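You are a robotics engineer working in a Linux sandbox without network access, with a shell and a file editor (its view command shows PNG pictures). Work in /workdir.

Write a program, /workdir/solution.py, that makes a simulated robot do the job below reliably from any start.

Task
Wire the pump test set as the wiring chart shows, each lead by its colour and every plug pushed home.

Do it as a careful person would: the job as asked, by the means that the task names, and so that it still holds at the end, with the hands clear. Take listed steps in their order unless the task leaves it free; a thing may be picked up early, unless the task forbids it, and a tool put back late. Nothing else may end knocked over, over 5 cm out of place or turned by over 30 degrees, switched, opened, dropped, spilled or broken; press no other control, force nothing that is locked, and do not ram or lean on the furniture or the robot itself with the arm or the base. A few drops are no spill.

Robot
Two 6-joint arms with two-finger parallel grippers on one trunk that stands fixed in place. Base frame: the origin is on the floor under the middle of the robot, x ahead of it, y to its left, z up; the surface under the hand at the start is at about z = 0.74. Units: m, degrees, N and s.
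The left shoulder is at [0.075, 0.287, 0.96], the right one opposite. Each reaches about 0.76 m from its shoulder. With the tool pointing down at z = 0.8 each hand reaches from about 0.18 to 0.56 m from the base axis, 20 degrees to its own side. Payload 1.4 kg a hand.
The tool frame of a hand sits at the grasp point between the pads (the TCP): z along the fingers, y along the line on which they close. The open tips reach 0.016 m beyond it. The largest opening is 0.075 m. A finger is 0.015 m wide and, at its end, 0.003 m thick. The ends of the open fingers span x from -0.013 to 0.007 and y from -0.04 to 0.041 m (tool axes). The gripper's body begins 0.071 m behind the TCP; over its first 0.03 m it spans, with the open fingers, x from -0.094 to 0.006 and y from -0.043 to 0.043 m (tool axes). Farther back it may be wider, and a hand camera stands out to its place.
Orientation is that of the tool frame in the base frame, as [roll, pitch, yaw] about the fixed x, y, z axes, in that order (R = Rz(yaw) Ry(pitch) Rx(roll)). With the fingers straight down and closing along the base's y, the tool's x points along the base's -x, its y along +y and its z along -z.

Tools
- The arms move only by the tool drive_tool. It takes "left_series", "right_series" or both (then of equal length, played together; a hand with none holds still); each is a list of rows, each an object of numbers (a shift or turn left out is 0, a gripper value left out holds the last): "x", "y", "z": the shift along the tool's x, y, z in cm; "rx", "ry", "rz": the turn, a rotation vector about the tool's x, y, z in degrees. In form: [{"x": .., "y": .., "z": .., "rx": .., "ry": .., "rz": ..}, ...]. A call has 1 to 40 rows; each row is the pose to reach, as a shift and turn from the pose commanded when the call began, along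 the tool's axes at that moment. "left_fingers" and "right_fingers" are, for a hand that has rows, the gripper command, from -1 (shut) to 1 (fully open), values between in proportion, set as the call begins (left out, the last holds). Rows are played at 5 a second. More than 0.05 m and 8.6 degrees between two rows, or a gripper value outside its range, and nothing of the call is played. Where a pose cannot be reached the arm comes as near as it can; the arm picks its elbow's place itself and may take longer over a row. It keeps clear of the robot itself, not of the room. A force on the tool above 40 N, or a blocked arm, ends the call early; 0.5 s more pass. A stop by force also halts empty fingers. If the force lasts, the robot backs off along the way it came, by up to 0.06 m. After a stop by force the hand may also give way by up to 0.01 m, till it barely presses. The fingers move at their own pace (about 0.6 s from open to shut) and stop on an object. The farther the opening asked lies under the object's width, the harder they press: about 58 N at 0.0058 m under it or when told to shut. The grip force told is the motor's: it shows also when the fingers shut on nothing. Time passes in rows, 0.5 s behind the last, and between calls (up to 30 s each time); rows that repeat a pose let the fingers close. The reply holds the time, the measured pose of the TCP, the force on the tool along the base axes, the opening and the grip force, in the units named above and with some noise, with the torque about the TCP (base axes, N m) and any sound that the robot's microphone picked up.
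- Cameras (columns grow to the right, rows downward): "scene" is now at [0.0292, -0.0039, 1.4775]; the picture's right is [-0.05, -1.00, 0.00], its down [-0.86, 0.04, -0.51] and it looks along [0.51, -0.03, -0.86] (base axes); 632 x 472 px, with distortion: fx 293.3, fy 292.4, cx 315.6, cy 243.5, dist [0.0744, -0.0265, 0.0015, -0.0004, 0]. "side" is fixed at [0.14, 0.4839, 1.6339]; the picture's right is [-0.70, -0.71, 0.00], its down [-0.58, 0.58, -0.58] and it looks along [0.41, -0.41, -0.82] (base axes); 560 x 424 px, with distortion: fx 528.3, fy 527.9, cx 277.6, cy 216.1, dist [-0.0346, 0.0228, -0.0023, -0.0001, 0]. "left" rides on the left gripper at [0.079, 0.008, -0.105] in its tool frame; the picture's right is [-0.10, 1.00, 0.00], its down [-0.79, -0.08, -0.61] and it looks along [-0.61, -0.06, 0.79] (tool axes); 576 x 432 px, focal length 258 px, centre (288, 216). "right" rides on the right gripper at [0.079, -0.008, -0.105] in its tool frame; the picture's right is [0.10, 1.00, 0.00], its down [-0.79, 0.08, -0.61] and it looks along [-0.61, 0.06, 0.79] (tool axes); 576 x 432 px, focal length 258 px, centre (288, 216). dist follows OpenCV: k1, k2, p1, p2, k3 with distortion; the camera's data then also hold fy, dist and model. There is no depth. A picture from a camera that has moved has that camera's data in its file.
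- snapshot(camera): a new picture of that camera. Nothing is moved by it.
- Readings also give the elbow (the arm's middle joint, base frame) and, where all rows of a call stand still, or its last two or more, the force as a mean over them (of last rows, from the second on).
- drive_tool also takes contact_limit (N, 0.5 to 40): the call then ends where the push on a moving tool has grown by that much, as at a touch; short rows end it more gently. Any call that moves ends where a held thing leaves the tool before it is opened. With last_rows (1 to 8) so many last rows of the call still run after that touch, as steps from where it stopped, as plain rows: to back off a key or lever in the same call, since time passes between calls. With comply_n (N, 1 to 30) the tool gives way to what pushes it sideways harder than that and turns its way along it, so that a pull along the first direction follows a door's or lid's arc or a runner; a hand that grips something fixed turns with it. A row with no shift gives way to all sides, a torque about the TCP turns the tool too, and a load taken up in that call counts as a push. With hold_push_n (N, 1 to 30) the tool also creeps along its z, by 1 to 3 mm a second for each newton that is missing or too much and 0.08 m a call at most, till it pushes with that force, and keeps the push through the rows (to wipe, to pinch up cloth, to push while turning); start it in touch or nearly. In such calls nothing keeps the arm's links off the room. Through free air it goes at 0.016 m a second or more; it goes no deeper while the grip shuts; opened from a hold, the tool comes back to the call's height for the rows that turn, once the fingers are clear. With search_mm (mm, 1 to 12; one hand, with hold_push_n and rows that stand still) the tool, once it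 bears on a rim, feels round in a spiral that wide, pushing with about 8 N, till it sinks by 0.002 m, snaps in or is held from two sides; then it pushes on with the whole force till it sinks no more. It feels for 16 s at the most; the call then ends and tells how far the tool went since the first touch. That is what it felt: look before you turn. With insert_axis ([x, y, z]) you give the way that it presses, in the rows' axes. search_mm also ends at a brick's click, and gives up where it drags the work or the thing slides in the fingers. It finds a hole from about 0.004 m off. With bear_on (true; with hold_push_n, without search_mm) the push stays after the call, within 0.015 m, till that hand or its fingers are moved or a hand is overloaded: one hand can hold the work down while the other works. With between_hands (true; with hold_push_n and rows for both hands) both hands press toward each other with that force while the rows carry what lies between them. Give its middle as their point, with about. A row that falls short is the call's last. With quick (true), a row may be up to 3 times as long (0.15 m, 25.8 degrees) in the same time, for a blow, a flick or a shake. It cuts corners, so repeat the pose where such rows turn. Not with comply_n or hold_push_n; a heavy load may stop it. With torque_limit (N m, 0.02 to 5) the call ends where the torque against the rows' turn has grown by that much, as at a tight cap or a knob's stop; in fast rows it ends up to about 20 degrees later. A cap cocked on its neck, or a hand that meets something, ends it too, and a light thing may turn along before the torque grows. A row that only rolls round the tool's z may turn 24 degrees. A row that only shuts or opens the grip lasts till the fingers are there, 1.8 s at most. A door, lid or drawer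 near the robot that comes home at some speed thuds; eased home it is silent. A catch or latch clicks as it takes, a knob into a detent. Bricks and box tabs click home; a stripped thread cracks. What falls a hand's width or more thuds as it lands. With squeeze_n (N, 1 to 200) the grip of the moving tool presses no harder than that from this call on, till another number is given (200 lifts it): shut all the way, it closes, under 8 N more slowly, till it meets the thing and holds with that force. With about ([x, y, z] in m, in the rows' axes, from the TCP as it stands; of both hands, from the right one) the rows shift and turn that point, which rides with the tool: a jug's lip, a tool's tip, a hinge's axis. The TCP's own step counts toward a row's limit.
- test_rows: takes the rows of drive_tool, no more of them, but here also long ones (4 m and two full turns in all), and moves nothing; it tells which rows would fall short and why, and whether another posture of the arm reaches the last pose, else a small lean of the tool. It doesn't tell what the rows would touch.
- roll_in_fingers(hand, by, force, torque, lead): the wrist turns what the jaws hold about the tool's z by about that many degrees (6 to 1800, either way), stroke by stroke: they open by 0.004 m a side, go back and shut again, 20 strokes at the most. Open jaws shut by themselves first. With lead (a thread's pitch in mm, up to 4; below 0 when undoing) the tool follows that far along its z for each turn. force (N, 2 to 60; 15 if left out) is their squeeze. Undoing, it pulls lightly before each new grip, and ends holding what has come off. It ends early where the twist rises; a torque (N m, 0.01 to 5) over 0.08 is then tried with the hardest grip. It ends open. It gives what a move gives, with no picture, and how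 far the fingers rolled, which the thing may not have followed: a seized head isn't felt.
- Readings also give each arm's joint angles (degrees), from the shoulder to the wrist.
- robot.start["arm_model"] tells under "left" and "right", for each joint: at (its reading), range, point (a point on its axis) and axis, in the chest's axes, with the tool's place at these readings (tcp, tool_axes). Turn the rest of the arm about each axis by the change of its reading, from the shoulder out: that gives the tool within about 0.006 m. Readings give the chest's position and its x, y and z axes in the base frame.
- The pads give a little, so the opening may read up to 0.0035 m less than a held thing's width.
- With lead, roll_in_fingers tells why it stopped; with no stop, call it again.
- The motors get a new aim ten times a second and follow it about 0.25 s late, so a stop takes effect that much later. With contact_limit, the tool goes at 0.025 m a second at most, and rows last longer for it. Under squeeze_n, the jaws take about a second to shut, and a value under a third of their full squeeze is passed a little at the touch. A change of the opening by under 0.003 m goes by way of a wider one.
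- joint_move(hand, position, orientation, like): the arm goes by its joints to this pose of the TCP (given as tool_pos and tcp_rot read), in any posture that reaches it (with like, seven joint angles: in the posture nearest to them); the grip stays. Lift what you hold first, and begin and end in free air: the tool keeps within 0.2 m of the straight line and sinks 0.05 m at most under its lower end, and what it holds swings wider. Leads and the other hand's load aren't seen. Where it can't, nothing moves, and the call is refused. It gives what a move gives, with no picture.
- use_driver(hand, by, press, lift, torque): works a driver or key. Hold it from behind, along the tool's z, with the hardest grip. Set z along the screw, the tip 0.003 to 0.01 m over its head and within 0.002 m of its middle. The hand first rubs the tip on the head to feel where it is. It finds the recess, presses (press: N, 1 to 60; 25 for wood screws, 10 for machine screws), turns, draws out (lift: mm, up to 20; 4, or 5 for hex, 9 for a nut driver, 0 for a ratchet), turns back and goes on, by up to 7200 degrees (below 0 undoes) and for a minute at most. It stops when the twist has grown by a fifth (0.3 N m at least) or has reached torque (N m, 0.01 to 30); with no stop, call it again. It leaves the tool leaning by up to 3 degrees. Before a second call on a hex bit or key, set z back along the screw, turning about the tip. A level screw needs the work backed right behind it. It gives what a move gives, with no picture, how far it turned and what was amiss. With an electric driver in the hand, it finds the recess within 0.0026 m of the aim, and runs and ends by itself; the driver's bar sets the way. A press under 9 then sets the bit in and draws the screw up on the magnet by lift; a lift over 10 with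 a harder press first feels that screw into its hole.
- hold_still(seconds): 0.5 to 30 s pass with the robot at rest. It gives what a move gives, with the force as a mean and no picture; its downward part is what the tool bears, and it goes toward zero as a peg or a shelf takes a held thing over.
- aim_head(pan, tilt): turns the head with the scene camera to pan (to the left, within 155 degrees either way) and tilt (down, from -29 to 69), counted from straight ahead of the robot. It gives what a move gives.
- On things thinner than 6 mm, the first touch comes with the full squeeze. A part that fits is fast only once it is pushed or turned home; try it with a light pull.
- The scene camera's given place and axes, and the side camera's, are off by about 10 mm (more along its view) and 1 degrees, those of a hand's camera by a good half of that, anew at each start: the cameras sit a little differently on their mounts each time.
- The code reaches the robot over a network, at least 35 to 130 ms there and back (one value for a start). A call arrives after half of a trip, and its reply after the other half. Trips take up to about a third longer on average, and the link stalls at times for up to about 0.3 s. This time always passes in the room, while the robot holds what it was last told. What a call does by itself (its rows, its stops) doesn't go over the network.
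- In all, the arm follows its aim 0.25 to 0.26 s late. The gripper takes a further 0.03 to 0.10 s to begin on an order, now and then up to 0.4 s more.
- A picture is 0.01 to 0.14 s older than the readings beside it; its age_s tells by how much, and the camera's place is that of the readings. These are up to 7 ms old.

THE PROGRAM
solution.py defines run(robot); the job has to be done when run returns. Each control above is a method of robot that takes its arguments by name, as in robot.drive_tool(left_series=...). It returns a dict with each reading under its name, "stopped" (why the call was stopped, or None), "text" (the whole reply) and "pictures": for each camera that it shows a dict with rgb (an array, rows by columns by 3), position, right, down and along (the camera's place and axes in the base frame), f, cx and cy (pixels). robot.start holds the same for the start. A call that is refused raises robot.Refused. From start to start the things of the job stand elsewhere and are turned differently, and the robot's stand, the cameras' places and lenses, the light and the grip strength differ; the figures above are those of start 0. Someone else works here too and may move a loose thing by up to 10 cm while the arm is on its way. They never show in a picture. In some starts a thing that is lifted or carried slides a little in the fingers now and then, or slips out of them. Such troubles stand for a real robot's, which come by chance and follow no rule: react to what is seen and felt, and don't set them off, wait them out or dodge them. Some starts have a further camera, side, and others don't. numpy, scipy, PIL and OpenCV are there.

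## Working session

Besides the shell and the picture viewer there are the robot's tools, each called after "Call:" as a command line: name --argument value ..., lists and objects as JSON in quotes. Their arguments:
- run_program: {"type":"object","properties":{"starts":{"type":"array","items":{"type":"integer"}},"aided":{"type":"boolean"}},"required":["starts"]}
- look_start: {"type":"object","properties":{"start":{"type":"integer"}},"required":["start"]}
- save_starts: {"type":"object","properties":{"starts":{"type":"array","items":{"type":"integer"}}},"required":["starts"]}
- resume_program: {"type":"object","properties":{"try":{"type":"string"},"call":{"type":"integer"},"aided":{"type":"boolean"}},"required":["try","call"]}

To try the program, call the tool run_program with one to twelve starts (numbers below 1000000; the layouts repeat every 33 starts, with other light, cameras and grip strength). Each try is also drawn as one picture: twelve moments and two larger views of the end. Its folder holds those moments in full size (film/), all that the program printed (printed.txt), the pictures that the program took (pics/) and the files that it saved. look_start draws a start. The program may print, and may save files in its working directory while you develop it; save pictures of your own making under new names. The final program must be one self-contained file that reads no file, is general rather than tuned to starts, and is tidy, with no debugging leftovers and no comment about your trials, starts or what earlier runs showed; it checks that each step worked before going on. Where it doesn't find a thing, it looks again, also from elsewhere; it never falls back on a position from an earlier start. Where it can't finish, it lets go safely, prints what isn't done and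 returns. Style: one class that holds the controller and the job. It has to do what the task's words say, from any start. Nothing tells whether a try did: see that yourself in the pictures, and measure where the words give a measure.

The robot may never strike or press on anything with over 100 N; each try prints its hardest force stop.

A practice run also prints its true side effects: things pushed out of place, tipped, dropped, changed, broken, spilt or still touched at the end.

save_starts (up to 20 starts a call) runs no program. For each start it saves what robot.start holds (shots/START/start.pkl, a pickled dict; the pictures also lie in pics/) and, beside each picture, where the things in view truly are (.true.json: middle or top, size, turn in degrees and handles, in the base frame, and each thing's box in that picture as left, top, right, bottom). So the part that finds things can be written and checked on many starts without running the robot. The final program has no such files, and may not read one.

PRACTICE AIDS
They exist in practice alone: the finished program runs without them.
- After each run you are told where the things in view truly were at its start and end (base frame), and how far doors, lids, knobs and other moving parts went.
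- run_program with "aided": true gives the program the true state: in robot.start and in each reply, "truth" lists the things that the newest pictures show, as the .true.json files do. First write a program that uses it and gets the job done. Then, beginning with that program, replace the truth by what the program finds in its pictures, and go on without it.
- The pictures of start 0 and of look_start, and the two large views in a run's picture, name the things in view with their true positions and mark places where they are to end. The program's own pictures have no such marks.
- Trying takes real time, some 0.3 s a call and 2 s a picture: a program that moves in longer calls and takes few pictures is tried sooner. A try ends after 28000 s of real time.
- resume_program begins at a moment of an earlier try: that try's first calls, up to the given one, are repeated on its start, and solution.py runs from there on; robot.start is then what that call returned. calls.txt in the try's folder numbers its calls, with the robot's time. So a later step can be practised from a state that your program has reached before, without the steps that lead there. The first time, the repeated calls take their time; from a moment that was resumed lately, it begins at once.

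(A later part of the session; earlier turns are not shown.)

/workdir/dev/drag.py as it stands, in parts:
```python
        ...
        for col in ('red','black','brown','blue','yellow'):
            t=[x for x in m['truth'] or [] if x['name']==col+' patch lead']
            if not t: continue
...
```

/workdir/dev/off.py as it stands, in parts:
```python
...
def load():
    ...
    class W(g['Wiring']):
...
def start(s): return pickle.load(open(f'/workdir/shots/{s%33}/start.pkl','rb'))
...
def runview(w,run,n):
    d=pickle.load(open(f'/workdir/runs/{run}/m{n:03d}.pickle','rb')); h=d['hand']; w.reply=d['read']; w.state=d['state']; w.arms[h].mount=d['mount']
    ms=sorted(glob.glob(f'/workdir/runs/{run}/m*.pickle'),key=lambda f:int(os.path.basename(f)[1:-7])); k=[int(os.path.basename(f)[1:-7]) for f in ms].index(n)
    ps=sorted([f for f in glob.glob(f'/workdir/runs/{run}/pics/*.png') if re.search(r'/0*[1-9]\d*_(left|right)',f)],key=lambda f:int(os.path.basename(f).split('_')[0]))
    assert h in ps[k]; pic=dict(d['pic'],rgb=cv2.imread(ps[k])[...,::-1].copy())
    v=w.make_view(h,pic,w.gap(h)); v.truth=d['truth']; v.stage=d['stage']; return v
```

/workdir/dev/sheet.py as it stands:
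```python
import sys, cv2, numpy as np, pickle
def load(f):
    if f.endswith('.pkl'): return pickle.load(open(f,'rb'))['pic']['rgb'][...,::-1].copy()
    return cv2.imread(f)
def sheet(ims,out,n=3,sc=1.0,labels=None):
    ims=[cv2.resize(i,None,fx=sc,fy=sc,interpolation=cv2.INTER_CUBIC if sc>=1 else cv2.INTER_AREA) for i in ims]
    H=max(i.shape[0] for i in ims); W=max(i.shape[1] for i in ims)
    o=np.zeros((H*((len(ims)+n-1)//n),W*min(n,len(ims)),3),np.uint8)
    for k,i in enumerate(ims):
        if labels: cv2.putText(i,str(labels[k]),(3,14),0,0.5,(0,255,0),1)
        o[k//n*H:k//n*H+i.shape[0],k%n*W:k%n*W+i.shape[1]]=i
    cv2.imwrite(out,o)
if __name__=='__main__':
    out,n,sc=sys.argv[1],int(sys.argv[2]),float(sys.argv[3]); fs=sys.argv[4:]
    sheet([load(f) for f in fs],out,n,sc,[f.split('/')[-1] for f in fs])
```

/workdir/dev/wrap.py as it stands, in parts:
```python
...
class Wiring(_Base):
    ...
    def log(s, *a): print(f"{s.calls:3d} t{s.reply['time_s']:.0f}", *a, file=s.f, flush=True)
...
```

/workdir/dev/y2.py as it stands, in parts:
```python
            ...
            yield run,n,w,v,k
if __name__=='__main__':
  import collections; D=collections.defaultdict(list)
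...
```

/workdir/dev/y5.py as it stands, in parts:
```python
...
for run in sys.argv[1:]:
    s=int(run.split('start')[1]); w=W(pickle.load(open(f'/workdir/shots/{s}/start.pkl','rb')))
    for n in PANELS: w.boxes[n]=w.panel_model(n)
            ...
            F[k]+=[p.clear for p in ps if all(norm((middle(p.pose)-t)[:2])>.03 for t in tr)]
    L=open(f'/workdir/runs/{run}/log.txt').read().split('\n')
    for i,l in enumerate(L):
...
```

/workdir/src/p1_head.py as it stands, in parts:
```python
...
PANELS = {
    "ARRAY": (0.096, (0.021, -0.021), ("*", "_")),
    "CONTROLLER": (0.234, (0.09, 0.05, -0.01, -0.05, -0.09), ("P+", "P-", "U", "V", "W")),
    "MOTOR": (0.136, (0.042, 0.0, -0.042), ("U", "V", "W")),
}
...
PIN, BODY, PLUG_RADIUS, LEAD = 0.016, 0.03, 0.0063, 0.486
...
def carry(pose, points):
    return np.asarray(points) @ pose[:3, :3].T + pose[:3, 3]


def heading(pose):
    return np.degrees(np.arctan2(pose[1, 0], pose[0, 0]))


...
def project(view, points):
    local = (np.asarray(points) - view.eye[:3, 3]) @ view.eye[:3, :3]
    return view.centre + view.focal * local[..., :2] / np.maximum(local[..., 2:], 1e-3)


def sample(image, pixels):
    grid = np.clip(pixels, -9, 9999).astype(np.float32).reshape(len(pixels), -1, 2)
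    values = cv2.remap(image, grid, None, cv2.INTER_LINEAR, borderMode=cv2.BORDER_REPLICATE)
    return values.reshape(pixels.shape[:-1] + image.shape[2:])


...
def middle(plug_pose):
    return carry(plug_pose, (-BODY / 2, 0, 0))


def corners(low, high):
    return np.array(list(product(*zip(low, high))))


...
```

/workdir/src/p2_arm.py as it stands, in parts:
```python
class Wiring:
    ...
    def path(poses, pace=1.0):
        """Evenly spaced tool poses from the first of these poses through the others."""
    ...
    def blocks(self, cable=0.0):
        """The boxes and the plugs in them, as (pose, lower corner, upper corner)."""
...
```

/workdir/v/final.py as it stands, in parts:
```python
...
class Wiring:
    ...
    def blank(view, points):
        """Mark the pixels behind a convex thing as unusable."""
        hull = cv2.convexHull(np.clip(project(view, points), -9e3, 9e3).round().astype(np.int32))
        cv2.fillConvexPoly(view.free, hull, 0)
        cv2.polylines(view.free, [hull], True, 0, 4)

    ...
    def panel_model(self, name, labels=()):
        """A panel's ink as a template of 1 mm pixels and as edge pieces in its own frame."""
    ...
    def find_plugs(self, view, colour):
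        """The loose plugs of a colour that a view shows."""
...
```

View /workdir/v/a.png

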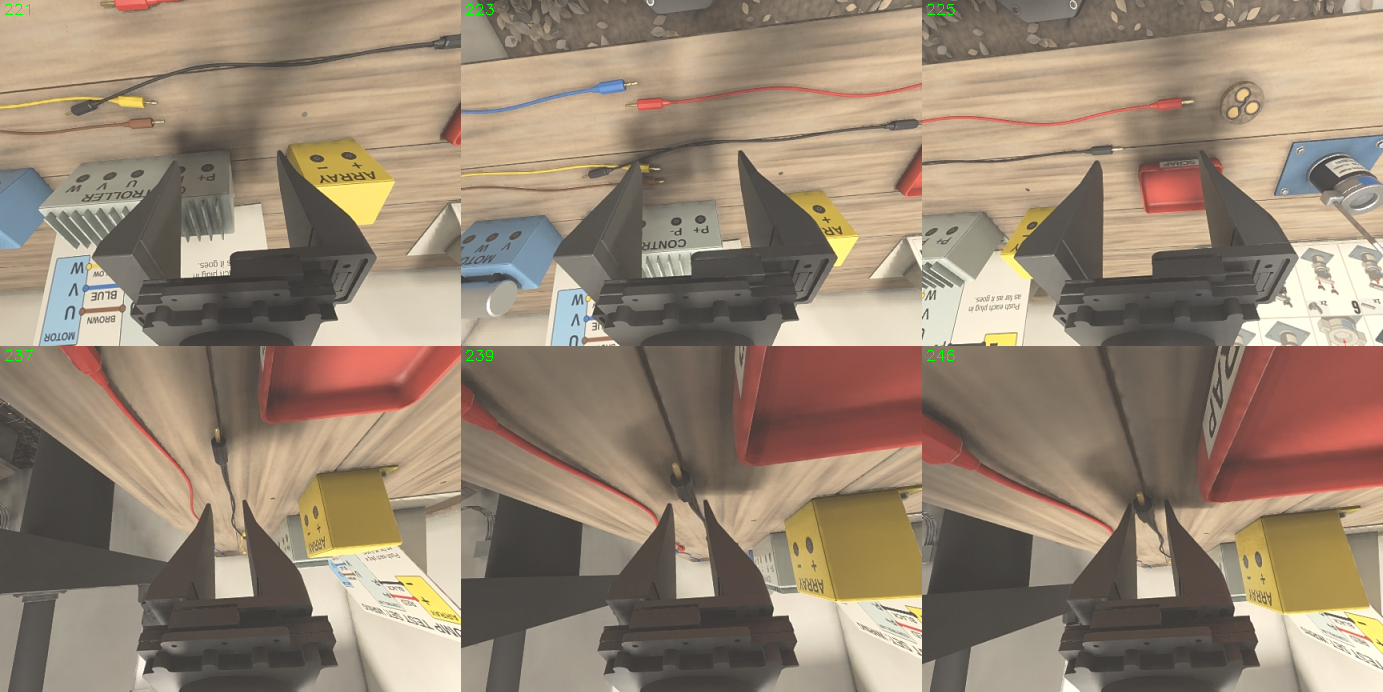

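```bash
cd /workdir/dev; cat > z2.py <<'E'
"""direction of sightings on survey views: collect"""
from off import *
g=load(); globals().update(g)
def truths(v,c):
    lead=[t for t in v.truth if t['name']==c+' patch lead']; out=[]
    for t in v.truth:
        if t['name']==c+' plug' and lead:
            cs=np.array(lead[0]['corners']); d=np.array(t['centre'])-cs[np.argmin(norm(cs-t['centre'],axis=1))]
            if 0.02<norm(d)<0.035: out.append((np.array(t['centre']),np.degrees(np.arctan2(d[1],d[0]))))
    return out
def getw(run):
    s=int(run.split('start')[1]); w=W(pickle.load(open(f'/workdir/shots/{s}/start.pkl','rb')))
    for n in PANELS: w.boxes[n]=w.panel_model(n)
    return w
if __name__=='__main__':
  R=[]
  for run in sys.argv[2:]:
    w=getw(run)
    ms=sorted(int(os.path.basename(f)[1:-7]) for f in glob.glob(f'/workdir/runs/{run}/m*.pickle'))
    first=min(int(l.split()[0]) for l in open(f'/workdir/runs/{run}/log.txt') if ' direct ' in l)
    for n in ms:
        d=pickle.load(open(f'/workdir/runs/{run}/m{n:03d}.pickle','rb'))
        if d['stage']!='survey' or n>first: continue
        v=runview(w,run,n)
        for pose, low, high in w.blocks(): w.blank(v, carry(pose, corners(np.subtract(low, 0.003), np.add(high, 0.003))))
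        for c in ('black','brown'):
            tint=w.tint(v,c); tr=truths(v,c)
            for p in w.find_plugs(v,c):
                m=[t for t in tr if norm((middle(p.pose)-t[0])[:2])<.03]
                err=abs((heading(p.pose)-m[0][1]+180)%360-180) if m else -1
                prof=sample(tint,project(v,carry(p.pose,[[(x,0,0) for x in np.arange(-.075,.0451,.001)]])))[0]
                R.append((run,n,c,p.clear,err,p.pose,prof))
  pickle.dump(R,open(sys.argv[1],'wb'))
E
ls ../shots | tr '\n' ' '
```

```text
0 1 10 11 12 13 14 15 16 17 18 19 2 20 200 201 202 203 204 205 206 207 208 209 21 210 211 212 213 214 215 216 217 218 219 22 220 221 222 223 224 225 226 227 228 229 23 230 231 232 233 234 235 236 237 238 239 24 240 241 242 243 244 245 246 247 248 249 25 250 251 252 253 254 255 256 257 258 259 26 27 28 29 3 30 31 32 4 5 6 7 73 8 85 9 
```

Call:
save_starts --starts '[331,333,334,335,336,338,340,341,342,343,347,348,372,350,351,353,354,356,357,358]'

```text
shots/331: start.pkl, pics/000_scene.true.json, pics/000_right.true.json, pics/000_left.true.json, pics/000_side.true.json
shots/333: start.pkl, pics/000_scene.true.json, pics/000_right.true.json, pics/000_left.true.json, pics/000_side.true.json
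shots/334: start.pkl, pics/000_scene.true.json, pics/000_right.true.json, pics/000_left.true.json, pics/000_side.true.json
shots/335: start.pkl, pics/000_scene.true.json, pics/000_right.true.json, pics/000_left.true.json, pics/000_side.true.json
shots/336: start.pkl, pics/000_scene.true.json, pics/000_right.true.json, pics/000_left.true.json, pics/000_side.true.json
shots/338: start.pkl, pics/000_scene.true.json, pics/000_right.true.json, pics/000_left.true.json, pics/000_side.true.json
shots/340: start.pkl, pics/000_scene.true.json, pics/000_right.true.json, pics/000_left.true.json, pics/000_side.true.json
shots/341: start.pkl, pics/000_scene.true.json, pics/000_right.true.json, pics/000_left.true.json, pics/000_side.true.json
shots/342: start.pkl, pics/000_scene.true.json, pics/000_right.true.json, pics/000_left.true.json, pics/000_side.true.json
shots/343: start.pkl, pics/000_scene.true.json, pics/000_right.true.json, pics/000_left.true.json, pics/000_side.true.json
shots/347: start.pkl, pics/000_scene.true.json, pics/000_right.true.json, pics/000_left.true.json, pics/000_side.true.json
shots/348: start.pkl, pics/000_scene.true.json, pics/000_right.true.json, pics/000_left.true.json, pics/000_side.true.json
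shots/372: start.pkl, pics/000_scene.true.json, pics/000_right.true.json, pics/000_left.true.json, pics/000_side.true.json
shots/350: start.pkl, pics/000_scene.true.json, pics/000_right.true.json, pics/000_left.true.json, pics/000_side.true.json
shots/351: start.pkl, pics/000_scene.true.json, pics/000_right.true.json, pics/000_left.true.json, pics/000_side.true.json
shots/353: start.pkl, pics/000_scene.true.json, pics/000_right.true.json, pics/000_left.true.json, pics/000_side.true.json
shots/354: start.pkl, pics/000_scene.true.json, pics/000_right.true.json, pics/000_left.true.json, pics/000_side.true.json
shots/356: start.pkl, pics/000_scene.true.json, pics/000_right.true.json, pics/000_left.true.json, pics/000_side.true.json
shots/357: start.pkl, pics/000_scene.true.json, pics/000_right.true.json, pics/000_left.true.json, pics/000_side.true.json
shots/358: start.pkl, pics/000_scene.true.json, pics/000_right.true.json, pics/000_left.true.json, pics/000_side.true.json
```

Call:
save_starts --starts '[359,360,361]'

```text
shots/359: start.pkl, pics/000_scene.true.json, pics/000_right.true.json, pics/000_left.true.json, pics/000_side.true.json
shots/360: start.pkl, pics/000_scene.true.json, pics/000_right.true.json, pics/000_left.true.json, pics/000_side.true.json
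shots/361: start.pkl, pics/000_scene.true.json, pics/000_right.true.json, pics/000_left.true.json, pics/000_side.true.json
```

```bash
cd /workdir/dev; export OMP_NUM_THREADS=1 OPENBLAS_NUM_THREADS=1; R=($(cd ../runs; ls -d 039_* 040_* 041_*)); time (python3 z2.py /tmp/za.pk ${R[@]:0:18} & python3 z2.py /tmp/zb.pk ${R[@]:18}; wait); python3 - <<'E'
import pickle,numpy as np
np.set_printoptions(precision=2,suppress=True,linewidth=200)
R=pickle.load(open('/tmp/za.pk','rb'))+pickle.load(open('/tmp/zb.pk','rb'))
xs=np.arange(-75,46)
for c in ('black','brown'):
    T=[r for r in R if r[2]==c and 0<=r[4]<40 and r[3]>.95]; print(c,len(T))
    P=np.array([r[6] for r in T]); print(xs[::4]); print(np.median(P,0)[::4])
    f=lambda p:(np.minimum(p[(xs>=-44)&(xs<=-35)],.8).mean(),np.minimum(p[(xs>=5)&(xs<=14)],.8).mean())
    D=np.array([f(p) for p in P]); print('boot',np.percentile(D[:,0],[0,1,5,50]),'pin',np.percentile(D[:,1],[50,95,99,100]),'diff',np.sort(D[:,0]-D[:,1])[:12])
    for r in R:
        if r[2]==c and r[4]>=40 and r[3]>.8: print('  wrong',r[0],r[1],round(r[3],2),round(r[4]),np.array(f(r[6])))
    F=[r for r in R if r[2]==c and r[4]<0 and r[3]>.95]; print(' false',len(F),[(r[0][4:],r[1],round(float(r[3]),2),round(float(np.subtract(*f(r[6]))),2)) for r in sorted(F,key=lambda r:-r[3])[:12]])
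E
```

```text
black 1092
[-75 -71 -67 -63 -59 -55 -51 -47 -43 -39 -35 -31 -27 -23 -19 -15 -11  -7  -3   1   5   9  13  17  21  25  29  33  37  41  45]
[ 0.5   0.55  0.59  0.62  0.63  0.65  0.66  0.68  0.71  0.84  0.86  0.87  0.88  0.89  0.89  0.89  0.9   0.89  0.87  0.53 -0.12 -0.29 -0.28 -0.26  0.04  0.04  0.04  0.04  0.04  0.05  0.05]
boot [-0.27  0.34  0.51  0.77] pin [-0.23  0.5   0.67  0.8 ] diff [-0.4  -0.26 -0.18 -0.18 -0.18 -0.15 -0.15 -0.15 -0.14 -0.13 -0.12 -0.08]
  wrong 039_start200 199 1.2 178 [ 0.73 -0.3 ]
  wrong 039_start207 215 1.04 177 [ 0.49 -0.3 ]
  wrong 039_start207 322 1.13 178 [ 0.45 -0.3 ]
  wrong 039_start214 193 1.13 174 [0.8  0.05]
  wrong 039_start214 240 1.12 179 [0.35 0.72]
  wrong 039_start214 248 0.97 167 [0.28 0.68]
  wrong 039_start214 248 0.99 166 [0.71 0.35]
  wrong 039_start214 313 1.22 180 [ 0.65 -0.3 ]
  wrong 039_start230 207 0.85 172 [-0.24  0.75]
  wrong 039_start230 209 0.98 179 [ 0.5 -0.3]
  wrong 039_start245 180 0.83 176 [0.67 0.27]
  wrong 039_start245 188 0.94 177 [ 0.62 -0.3 ]
  wrong 039_start246 195 1.1 178 [ 0.64 -0.3 ]
  wrong 039_start256 223 1.0 177 [ 0.53 -0.3 ]
  wrong 039_start256 243 0.98 177 [ 0.68 -0.3 ]
  wrong 039_start73 159 0.99 178 [ 0.64 -0.3 ]
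  wrong 039_start73 212 0.98 178 [ 0.61 -0.3 ]
  wrong 039_start73 226 0.86 178 [0.8  0.27]
  wrong 039_start73 255 1.06 180 [ 0.61 -0.3 ]
  wrong 039_start73 290 0.82 178 [0.66 0.02]
  wrong 039_start73 380 0.98 178 [ 0.62 -0.3 ]
  wrong 040_start335 204 1.01 178 [ 0.55 -0.3 ]
  wrong 040_start335 243 0.86 173 [ 0.49 -0.3 ]
  wrong 040_start335 278 0.89 178 [ 0.63 -0.3 ]
  wrong 040_start335 295 1.07 179 [ 0.57 -0.3 ]
  wrong 040_start338 31 0.84 172 [ 0.8  -0.04]
  wrong 040_start338 203 1.11 178 [ 0.69 -0.3 ]
  wrong 040_start341 13 1.06 174 [0.8  0.07]
  wrong 040_start342 226 0.8 179 [0.8  0.62]
  wrong 040_start343 193 1.13 175 [ 0.53 -0.3 ]
  wrong 040_start348 200 1.02 177 [0.56 0.55]
  wrong 040_start348 253 0.83 172 [ 0.8  -0.14]
  wrong 040_start348 283 0.86 177 [ 0.41 -0.3 ]
  wrong 040_start348 298 0.99 176 [0.63 0.33]
  wrong 040_start348 298 1.09 175 [0.58 0.6 ]
  wrong 041_start348 195 0.83 179 [0.74 0.27]
  wrong 041_start348 195 1.1 178 [ 0.41 -0.3 ]
  wrong 041_start348 232 1.21 176 [0.52 0.52]
  wrong 041_start348 265 0.99 177 [ 0.5  -0.22]
  wrong 041_start348 280 1.02 178 [0.33 0.6 ]
  wrong 041_start348 282 1.07 178 [ 0.42 -0.3 ]
  wrong 041_start350 20 1.05 170 [0.32 0.48]
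  wrong 041_start350 207 1.08 177 [ 0.57 -0.3 ]
  wrong 041_start350 302 1.02 177 [ 0.6 -0.3]
  wrong 041_start351 163 0.87 173 [0.8  0.24]
  wrong 041_start351 207 0.95 179 [ 0.56 -0.3 ]
  wrong 041_start351 247 1.03 178 [ 0.54 -0.3 ]
  wrong 041_start351 278 0.9 179 [ 0.52 -0.23]
  wrong 041_start351 295 1.01 179 [ 0.57 -0.3 ]
  wrong 041_start353 197 1.02 179 [ 0.69 -0.28]
  wrong 041_start354 203 1.04 170 [0.27 0.55]
  wrong 041_start356 225 1.32 179 [0.68 0.46]
  wrong 041_start356 230 1.04 159 [0.34 0.18]
  wrong 041_start357 201 0.93 172 [0.58 0.44]
  wrong 041_start357 203 1.03 177 [ 0.57 -0.3 ]
  wrong 041_start358 231 1.09 177 [ 0.58 -0.3 ]
  wrong 041_start359 192 1.13 179 [ 0.61 -0.3 ]
  wrong 041_start360 204 0.98 179 [ 0.56 -0.3 ]
  wrong 041_start361 156 0.87 167 [0.54 0.1 ]
  wrong 041_start361 310 1.07 162 [ 0.15 -0.05]
  wrong 041_start361 315 1.05 152 [0.4  0.18]
  wrong 041_start361 320 1.12 174 [ 0.11 -0.05]
  wrong 041_start361 422 0.95 176 [0.79 0.54]
  wrong 041_start372 220 1.08 177 [ 0.58 -0.3 ]
  wrong 041_start372 318 1.09 176 [ 0.58 -0.3 ]
 false 210 [('start350', 285, 1.59, 0.89), ('start341', 178, 1.49, 1.1), ('start341', 178, 1.48, 1.1), ('start214', 197, 1.25, 0.98), ('start200', 199, 1.24, 0.79), ('start334', 281, 1.24, 0.85), ('start359', 17, 1.23, 0.91), ('start336', 17, 1.21, 0.88), ('start361', 198, 1.21, 0.81), ('start214', 197, 1.21, 0.98), ('start361', 17, 1.21, 0.73), ('start356', 17, 1.21, 0.81)]
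brown 1181
[-75 -71 -67 -63 -59 -55 -51 -47 -43 -39 -35 -31 -27 -23 -19 -15 -11  -7  -3   1   5   9  13  17  21  25  29  33  37  41  45]
[ 0.64  0.68  0.71  0.72  0.73  0.74  0.74  0.76  0.78  0.8   0.77  0.9   0.93  0.88  0.89  0.89  0.89  0.89  0.89  0.4  -0.14 -0.15 -0.12 -0.    0.    0.01  0.01  0.01  0.01  0.01  0.01]
boot [-0.3  -0.11  0.39  0.75] pin [-0.14  0.14  0.62  0.8 ] diff [-0.39 -0.37 -0.32 -0.31 -0.31 -0.29 -0.22 -0.18 -0.17 -0.14 -0.13 -0.12]
  wrong 039_start205 196 0.81 176 [-0.01 -0.3 ]
  wrong 039_start207 222 1.03 171 [ 0.61 -0.18]
  wrong 039_start207 341 1.28 180 [-0.05  0.65]
  wrong 039_start230 207 1.21 177 [-0.22 -0.3 ]
  wrong 039_start230 207 1.22 177 [-0.14 -0.3 ]
  wrong 039_start256 38 1.15 178 [-0.1   0.72]
  wrong 039_start73 210 1.19 178 [-0.01  0.05]
  wrong 039_start73 210 1.19 178 [-0.01  0.06]
  wrong 039_start73 253 1.09 179 [-0.19  0.1 ]
  wrong 039_start73 253 1.09 179 [-0.19  0.11]
  wrong 039_start73 328 1.19 180 [ 0.02 -0.02]
  wrong 039_start73 328 1.19 179 [ 0.02 -0.02]
  wrong 039_start73 378 1.23 179 [-0.03  0.11]
  wrong 040_start333 29 1.26 179 [-0.14  0.78]
  wrong 040_start333 227 0.85 169 [-0.02 -0.3 ]
  wrong 040_start336 326 1.3 178 [ 0.06 -0.3 ]
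  wrong 040_start340 31 1.17 177 [-0.13  0.01]
  wrong 040_start341 222 0.8 169 [-0.21 -0.27]
  wrong 040_start341 284 1.32 178 [0.03 0.27]
  wrong 040_start347 24 0.9 179 [ 0.07 -0.25]
  wrong 040_start347 193 1.15 172 [0.11 0.35]
  wrong 041_start354 210 1.34 180 [0.23 0.73]
  wrong 041_start354 255 1.07 178 [0.05 0.31]
  wrong 041_start361 338 1.18 177 [ 0.12 -0.3 ]
  wrong 041_start372 31 1.17 178 [ 0.39 -0.07]
  wrong 041_start372 31 1.12 180 [0.01 0.66]
 false 34 [('start331', 188, 1.65, 0.73), ('start256', 250, 1.3, 0.89), ('start348', 202, 1.29, 0.88), ('start256', 216, 1.27, 0.86), ('start348', 289, 1.24, 0.88), ('start341', 95, 1.17, 0.62), ('start348', 267, 1.17, 1.1), ('start336', 412, 1.16, 0.05), ('start361', 322, 1.15, 0.92), ('start334', 204, 1.15, -0.01), ('start214', 248, 1.1, 0.87), ('start356', 109, 1.06, 0.71)]
real	8m10.948s
user	15m1.056s
sys	0m10.389s
```

```bash
cd /workdir/dev; cat > z3.py <<'E'
from z2 import *
R=pickle.load(open('/tmp/za.pk','rb'))+pickle.load(open('/tmp/zb.pk','rb'))
xs=np.arange(-75,46); f=lambda p:np.minimum(p[(xs>=-44)&(xs<=-35)],.8).mean()-np.minimum(p[(xs>=5)&(xs<=14)],.8).mean()
S=sorted([r for r in R if r[4]>=40 and r[2]=='black'],key=lambda r:-r[3])[:16]+sorted([r for r in R if r[4]>=40 and r[2]=='brown'],key=lambda r:-r[3])[:8]
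S+=sorted([r for r in R if 0<=r[4]<40 and r[3]>.95 and r[2]=='black'],key=lambda r:f(r[6]))[:16:2]+sorted([r for r in R if 0<=r[4]<40 and r[3]>.95 and r[2]=='brown'],key=lambda r:f(r[6]))[:16:2]
ims=[];labs=[]
for r in S:
    w=getw(r[0]); v=runview(w,r[0],r[1]); c=project(v,middle(r[5])); M=np.array([[2.5,0,100-2.5*c[0]],[0,2.5,60-2.5*c[1]]])
    im=cv2.warpAffine(np.clip((v.rgb[...,::-1]/255)**.8*265,0,255).astype(np.uint8),M,(200,120),flags=cv2.INTER_CUBIC)
    for x,col in ((0,(0,0,255)),(-BODY,(0,255,0))):
        p=project(v,carry(r[5],(x,0,0))); cv2.circle(im,tuple((M@np.r_[p,1]).astype(int).tolist()),1,col,-1)
    ims.append(im); labs.append(f'{r[0][9:]} {r[1]} {r[3]:.2f}')
sheet(ims,'/workdir/v/a.png',8,1,labs)
E
python3 z3.py
```

```text
(no output)
```

View /workdir/v/a.png

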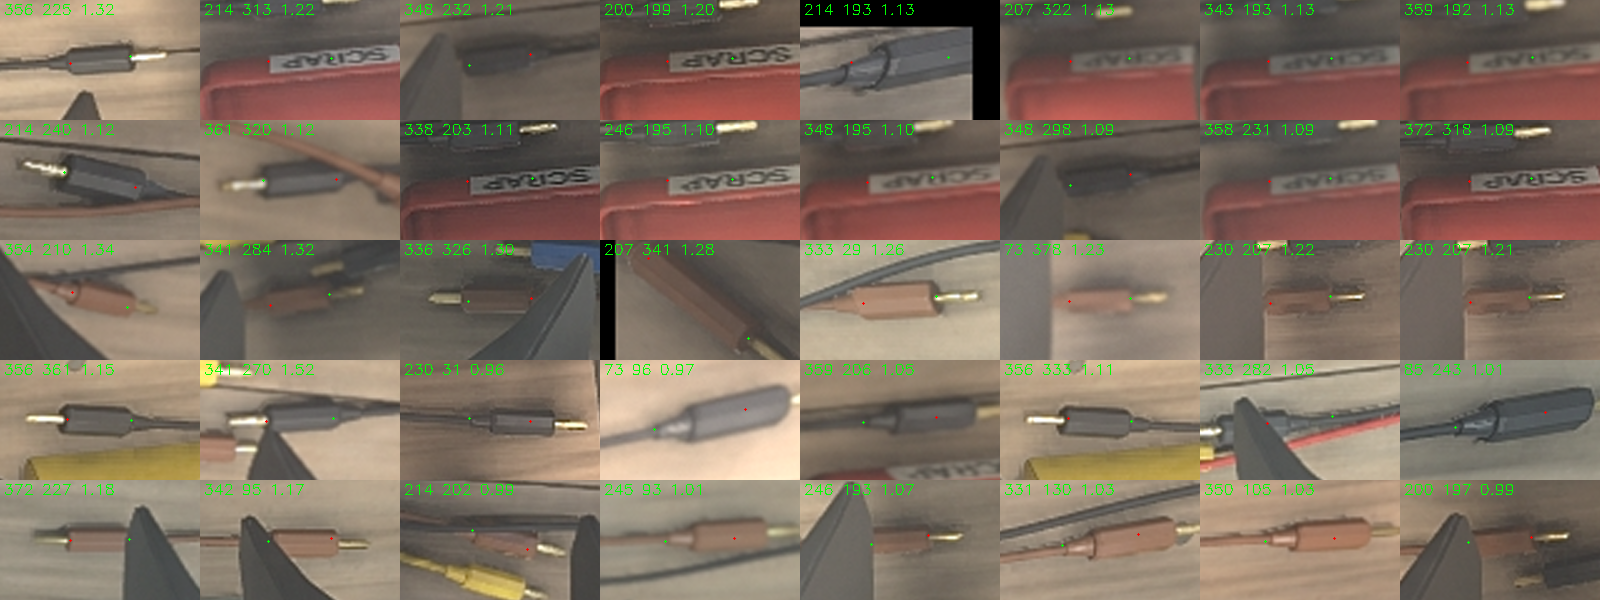

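```bash
cd /workdir/dev; export OMP_NUM_THREADS=1 OPENBLAS_NUM_THREADS=1; sed "s/for c in ('black','brown')/for c in ('red','blue','yellow')/" z2.py > z2b.py; cat > z4.py <<'E'
from z2 import *
R=sum([pickle.load(open(f,'rb')) for f in sys.argv[2:]],[]); out=[]; key=None; run=None
for r in R:
    if r[3]<.9: continue
    if r[0]!=run: run=r[0]; w=getw(run)
    if key!=r[:2]:
        key=r[:2]; v=runview(w,*key)
        for pose, low, high in w.blocks(): w.blank(v, carry(pose, corners(np.subtract(low, 0.003), np.add(high, 0.003))))
    px=project(v,carry(r[5],[[(x,0,0) for x in np.arange(-.075,.0451,.001)]]))
    tr=[t for t in truths(v,r[2]) if norm((middle(r[5])-t[0])[:2])<.03]
    out.append((*r,np.log(sample(v.rgb,px)[0]+5),sample(v.free,px)[0]))
pickle.dump(out,open(sys.argv[1],'wb'))
E
time (python3 z2b.py /tmp/zc.pk 039_start73 039_start230 040_start333 040_start341 041_start354 041_start361 & python3 z4.py /tmp/zd.pk /tmp/za.pk /tmp/zb.pk; wait; python3 z4.py /tmp/ze.pk /tmp/zc.pk); cat > z5.py <<'E'
import pickle,numpy as np
np.set_printoptions(precision=2,suppress=True,linewidth=200)
R=pickle.load(open('/tmp/zd.pk','rb'))+pickle.load(open('/tmp/ze.pk','rb')); xs=np.arange(-75,46)
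def f(r):
    t,free=r[7],r[8]>.9; k=(xs>-26)&(xs<-4)&free
    if not k.any(): return np.array([.3,.3])
    body=np.median(t[k],0); u=np.where(free,np.minimum(np.linalg.norm(t-body,axis=1),.6),.3)
    return np.array([u[(xs>=3)&(xs<=10)].mean(),u[(xs>=-40)&(xs<=-33)].mean()])
if __name__=='__main__':
  for c in ('black','brown','red','blue','yellow'):
    T=[r for r in R if r[2]==c and 0<=r[4]<40 and r[3]>1.25]; D=np.array([f(r) for r in T]); d=D[:,0]-D[:,1]
    print(c,len(T),'pin',np.percentile(D[:,0],[1,5,25,50]),'boot',np.percentile(D[:,1],[50,75,95,99]),'diff',np.sort(d)[:8],np.percentile(d,[5,25,50]))
    print('   wrong',[(r[0][9:],r[1],round(float(r[3]),2),f(r).round(2).tolist()) for r in sorted(R,key=lambda r:-r[3]) if r[2]==c and r[4]>=40 and r[3]>1.1][:14])
E
python3 z5.py
```

```text
black 926 pin [0.3  0.4  0.53 0.6 ] boot [0.24 0.37 0.54 0.6 ] diff [-0.34 -0.34 -0.34 -0.19 -0.17 -0.17 -0.13 -0.1 ] [0.02 0.16 0.31]
   wrong [('356', 225, 1.32, [0.07999999821186066, 0.6000000238418579]), ('214', 313, 1.22, [0.4699999988079071, 0.44999998807907104]), ('348', 232, 1.21, [0.10999999940395355, 0.30000001192092896]), ('200', 199, 1.2, [0.3100000023841858, 0.4399999976158142]), ('214', 193, 1.13, [0.33000001311302185, 0.20999999344348907]), ('207', 322, 1.13, [0.4300000071525574, 0.23000000417232513]), ('343', 193, 1.13, [0.4699999988079071, 0.28999999165534973]), ('359', 192, 1.13, [0.4399999976158142, 0.25]), ('214', 240, 1.12, [0.3499999940395355, 0.6000000238418579]), ('361', 320, 1.12, [0.46000000834465027, 0.6000000238418579]), ('338', 203, 1.11, [0.3400000035762787, 0.5099999904632568]), ('246', 195, 1.1, [0.4099999964237213, 0.4300000071525574])]
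brown 1099 pin [0.14 0.17 0.31 0.53] boot [0.22 0.33 0.52 0.6 ] diff [-0.44 -0.4  -0.4  -0.39 -0.36 -0.36 -0.35 -0.35] [-0.22  0.02  0.26]
   wrong [('354', 210, 1.34, [0.18000000715255737, 0.12999999523162842]), ('341', 284, 1.32, [0.05999999865889549, 0.1599999964237213]), ('336', 326, 1.3, [0.30000001192092896, 0.5299999713897705]), ('207', 341, 1.28, [0.12999999523162842, 0.5899999737739563]), ('333', 29, 1.26, [0.14000000059604645, 0.5400000214576721]), ('73', 378, 1.23, [0.23000000417232513, 0.47999998927116394]), ('230', 207, 1.22, [0.30000001192092896, 0.5600000023841858]), ('230', 207, 1.21, [0.30000001192092896, 0.5600000023841858]), ('73', 328, 1.19, [0.2800000011920929, 0.5199999809265137]), ('73', 328, 1.19, [0.2800000011920929, 0.5199999809265137]), ('73', 210, 1.19, [0.27000001072883606, 0.5699999928474426]), ('73', 210, 1.19, [0.27000001072883606, 0.5600000023841858]), ('361', 338, 1.18, [0.30000001192092896, 0.5]), ('372', 31, 1.17, [0.30000001192092896, 0.23999999463558197])]
red 261 pin [0.29 0.37 0.51 0.59] boot [0.21 0.32 0.47 0.58] diff [-0.27 -0.24 -0.17 -0.06 -0.03 -0.02 -0.02 -0.02] [0.07 0.22 0.3 ]
   wrong [('73', 63, 1.24, [0.20000000298023224, 0.6000000238418579])]
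blue 234 pin [0.31 0.41 0.6  0.6 ] boot [0.26 0.34 0.47 0.51] diff [-0.04  0.05  0.05  0.06  0.07  0.08  0.08  0.09] [0.13 0.23 0.33]
   wrong []
yellow 283 pin [0.27 0.31 0.45 0.56] boot [0.19 0.26 0.45 0.58] diff [-0.2  -0.16 -0.16 -0.14 -0.13 -0.13 -0.11 -0.11] [-0.06  0.2   0.34]
   wrong []
real	3m42.957s
user	4m5.408s
sys	0m5.084s
```

```bash
cd /workdir/dev; cat > z6.py <<'E'
import pickle,numpy as np
np.set_printoptions(precision=2,suppress=True,linewidth=220)
R=pickle.load(open('/tmp/zd.pk','rb'))+pickle.load(open('/tmp/ze.pk','rb')); xs=np.arange(-75,46)
real={('356',225),('348',232),('214',240),('361',320),('348',298),('361',310),('361',315),('214',248),('354',203),('350',20),('356',230)}
def f(r,wt,lo,hi,neutral,a,b):
    t,free=r[7],r[8]>.9; k=(xs>-26)&(xs<-4)&free
    if not k.any(): return 0
    body=np.median(t[k],0); u=np.where(free,np.clip(((t-body)@wt-lo)/(hi-lo),0,1),neutral)
    return u[(xs>=a)&(xs<=b)].mean()-u[(xs>=-30-b)&(xs<=-30-a)].mean()
for c in ('black','brown','red','blue','yellow'):
    T=[r for r in R if r[2]==c and 0<=r[4]<40 and r[3]>1.25]
    P=np.array([r[7]-np.median(r[7][(xs>-26)&(xs<-4)],0) for r in T]); print(c,'pin',np.percentile(P[:,(xs>=3)&(xs<=12)].mean(1),[10,50,90],axis=0).T.ravel(),'boot',np.percentile(P[:,(xs>=-42)&(xs<=-33)].mean(1),[10,50,90],axis=0).T.ravel())
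for args in (((0,1,0),0,.4,.4,3,12),((-1,2,0),0,.4,.4,3,12),((-1,3,-1),0,.5,.4,3,12),((-2,4,-1),0,.6,.4,3,12),((-2,5,-2),0,.8,.4,3,12),((-2,5,-2),0,.8,.4,2,9),((-3,6,-2),0,.8,.45,3,12)):
  print(args)
  for c in ('black','brown','red','blue','yellow'):
    T=[r for r in R if r[2]==c and 0<=r[4]<40 and r[3]>1.25]; d=np.array([f(r,np.array(args[0]),*args[1:]) for r in T])
    Wr=[r for r in sorted(R,key=lambda r:-r[3]) if r[2]==c and r[4]>=40 and r[3]>1 and (c!='black' or (r[0][9:],r[1]) in real)]
    print('  ',c,len(T),np.sort(d)[:6],np.percentile(d,[2,5,25,50]),'wrong',np.array([f(r,np.array(args[0]),*args[1:]) for r in Wr]))
E
python3 z6.py
```

```text
black pin [0.41 0.62 1.03 0.33 0.54 0.98 0.08 0.33 0.81] boot [-0.26 -0.04  0.15 -0.26 -0.05  0.14 -0.26 -0.05  0.13]
brown pin [-0.05  0.28  0.56  0.12  0.46  0.76  0.05  0.4   0.77] boot [-0.23 -0.06  0.12 -0.22 -0.06  0.17 -0.23 -0.06  0.2 ]
red pin [-0.36 -0.06  0.25  0.25  0.57  0.89  0.06  0.42  0.72] boot [-0.17 -0.04  0.06 -0.25 -0.06  0.13 -0.26 -0.06  0.14]
blue pin [ 0.4   0.6   0.82 -0.    0.28  0.5  -0.67 -0.25  0.02] boot [-0.33 -0.15  0.16 -0.23 -0.12  0.09 -0.17 -0.1   0.04]
yellow pin [-0.49 -0.11  0.02 -0.47 -0.08  0.11  0.05  0.42  0.74] boot [-0.11 -0.02  0.07 -0.14 -0.05  0.09 -0.23 -0.07  0.18]
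((0, 1, 0), 0, 0.4, 0.4, 3, 12)
   black 926 [-0.32 -0.14 -0.12 -0.    0.    0.02] [0.18 0.29 0.59 0.85] wrong [-0.94 -0.35 -1.   -0.94 -0.31  1.    0.05  0.62  0.82  0.14]
   brown 1099 [-0.76 -0.7  -0.68 -0.66 -0.58 -0.58] [-0.31 -0.18  0.31  0.82] wrong [-0.14 -0.32 -0.48 -0.78 -0.84 -0.56 -0.5  -0.56 -0.52 -0.52 -0.59 -0.59 -0.49  0.36 -0.6  -0.3   0.07  0.09 -0.6  -0.6  -0.77  0.4 ]
   red 261 [-0.23 -0.05 -0.02  0.    0.    0.03] [0.03 0.16 0.61 0.89] wrong [-1.]
   blue 234 [-0.49 -0.45 -0.45 -0.35 -0.33 -0.32] [-0.32 -0.25  0.09  0.65] wrong []
   yellow 283 [-0.82 -0.81 -0.81 -0.8  -0.79 -0.77] [-0.75 -0.57 -0.05  0.01] wrong []
((-1, 2, 0), 0, 0.4, 0.4, 3, 12)
   black 926 [-0.38 -0.35 -0.3  -0.24 -0.24 -0.19] [0.01 0.1  0.48 0.8 ] wrong [-0.95 -0.36 -1.   -0.79 -0.3   0.77  0.04  0.44  0.8   0.04]
   brown 1099 [-0.37 -0.36 -0.35 -0.34 -0.33 -0.31] [-0.06  0.09  0.49  0.92] wrong [-0.38 -0.52 -0.5  -0.8  -0.98 -0.67 -0.58 -0.58 -0.61 -0.61 -0.64 -0.64 -0.54  0.2  -0.6  -0.76  0.05 -0.27 -0.66 -0.65 -0.87  0.4 ]
   red 261 [0.09 0.1  0.15 0.16 0.16 0.16] [0.16 0.24 0.58 0.94] wrong [-1.]
   blue 234 [-0.69 -0.6  -0.56 -0.56 -0.44 -0.31] [-0.36 -0.15 -0.    0.12] wrong []
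   yellow 283 [-0.97 -0.96 -0.96 -0.94 -0.78 -0.7 ] [-0.69 -0.56 -0.05  0.06] wrong []
((-1, 3, -1), 0, 0.5, 0.4, 3, 12)
   black 926 [-0.06  0.08  0.09  0.13  0.14  0.15] [0.28 0.39 0.66 0.88] wrong [-0.96 -0.35 -1.   -0.91 -0.31  0.91  0.05  0.52  0.75  0.09]
   brown 1099 [-0.26 -0.23 -0.21 -0.2  -0.15 -0.12] [0.07 0.23 0.61 0.93] wrong [-0.45 -0.53 -0.49 -0.79 -0.98 -0.66 -0.58 -0.58 -0.6  -0.6  -0.64 -0.64 -0.55  0.22 -0.61 -0.7  -0.11 -0.38 -0.66 -0.66 -0.96  0.4 ]
   red 261 [0.17 0.17 0.21 0.21 0.21 0.22] [0.22 0.32 0.66 0.95] wrong [-1.]
   blue 234 [-0.25  0.01  0.02  0.02  0.02  0.02] [0.02 0.21 0.48 0.87] wrong []
   yellow 283 [-1.   -1.   -1.   -1.   -1.   -0.99] [-0.99 -0.4  -0.12  0.  ] wrong []
((-2, 4, -1), 0, 0.6, 0.4, 3, 12)
   black 926 [-0.21 -0.    0.    0.02  0.02  0.02] [0.13 0.27 0.56 0.8 ] wrong [-0.97 -0.36 -1.   -0.65 -0.31  0.59  0.04  0.3   0.59  0.02]
   brown 1099 [-0.03 -0.03 -0.01  0.01  0.02  0.04] [0.21 0.34 0.65 0.94] wrong [-0.54 -0.57 -0.49 -0.79 -1.   -0.67 -0.58 -0.58 -0.64 -0.64 -0.66 -0.66 -0.53  0.13 -0.61 -0.85 -0.2  -0.53 -0.7  -0.69 -0.92  0.4 ]
   red 261 [0.13 0.13 0.14 0.14 0.15 0.16] [0.16 0.24 0.61 0.93] wrong [-1.]
   blue 234 [-0.47 -0.28 -0.25 -0.15 -0.15 -0.15] [-0.15 -0.08  0.    0.32] wrong []
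   yellow 283 [-1.   -0.99 -0.99 -0.99 -0.91 -0.89] [-0.88 -0.35 -0.07  0.  ] wrong []
((-2, 5, -2), 0, 0.8, 0.4, 3, 12)
   black 926 [0.07 0.12 0.12 0.16 0.19 0.2 ] [0.35 0.45 0.67 0.85] wrong [-0.97 -0.36 -1.   -0.66 -0.33  0.62  0.04  0.31  0.52  0.04]
   brown 1099 [0.03 0.04 0.11 0.12 0.12 0.16] [0.27 0.38 0.7  0.93] wrong [-0.49 -0.51 -0.48 -0.79 -0.95 -0.64 -0.53 -0.55 -0.6  -0.6  -0.65 -0.65 -0.51  0.19 -0.62 -0.68 -0.27 -0.49 -0.69 -0.69 -0.9   0.4 ]
   red 261 [0.22 0.23 0.24 0.25 0.25 0.25] [0.25 0.34 0.69 0.94] wrong [-1.]
   blue 234 [0.03 0.04 0.1  0.15 0.23 0.25] [0.24 0.31 0.6  0.86] wrong []
   yellow 283 [-1.   -1.   -0.99 -0.99 -0.85 -0.84] [-0.84 -0.47 -0.13 -0.01] wrong []
((-2, 5, -2), 0, 0.8, 0.4, 2, 9)
   black 926 [-0.08  0.01  0.02  0.04  0.06  0.07] [0.15 0.23 0.49 0.75] wrong [-0.97 -0.29 -1.   -0.71 -0.27  0.63  0.06  0.37  0.49  0.05]
   brown 1099 [-0.07 -0.    0.01  0.02  0.03  0.03] [0.13 0.27 0.58 0.87] wrong [-0.36 -0.49 -0.33 -0.86 -0.96 -0.66 -0.46 -0.49 -0.59 -0.59 -0.66 -0.66 -0.4   0.32 -0.65 -0.78 -0.33 -0.46 -0.7  -0.69 -0.93  0.4 ]
   red 261 [-0.1  -0.06 -0.05 -0.05 -0.04 -0.03] [-0.03  0.14  0.54  0.92] wrong [-1.]
   blue 234 [-0.05  0.02  0.03  0.07  0.08  0.1 ] [0.09 0.21 0.51 0.79] wrong []
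   yellow 283 [-1.   -0.99 -0.97 -0.97 -0.86 -0.85] [-0.84 -0.47 -0.16 -0.01] wrong []
((-3, 6, -2), 0, 0.8, 0.45, 3, 12)
   black 926 [-0.06  0.05  0.06  0.08  0.09  0.11] [0.26 0.37 0.59 0.8 ] wrong [-0.98 -0.42 -1.   -0.58 -0.37  0.5   0.04  0.21  0.47  0.01]
   brown 1099 [0.21 0.22 0.22 0.23 0.25 0.26] [0.36 0.46 0.72 0.94] wrong [-0.61 -0.59 -0.43 -0.76 -1.   -0.63 -0.53 -0.53 -0.62 -0.62 -0.63 -0.63 -0.48  0.14 -0.57 -0.85 -0.35 -0.63 -0.68 -0.68 -0.93  0.45]
   red 261 [0.13 0.14 0.14 0.14 0.15 0.15] [0.15 0.22 0.61 0.91] wrong [-1.]
   blue 234 [-0.23 -0.16 -0.04 -0.   -0.   -0.  ] [-0.    0.01  0.18  0.48] wrong []
   yellow 283 [-1.   -1.   -1.   -1.   -0.86 -0.85] [-0.83 -0.47 -0.13 -0.01] wrong []
```

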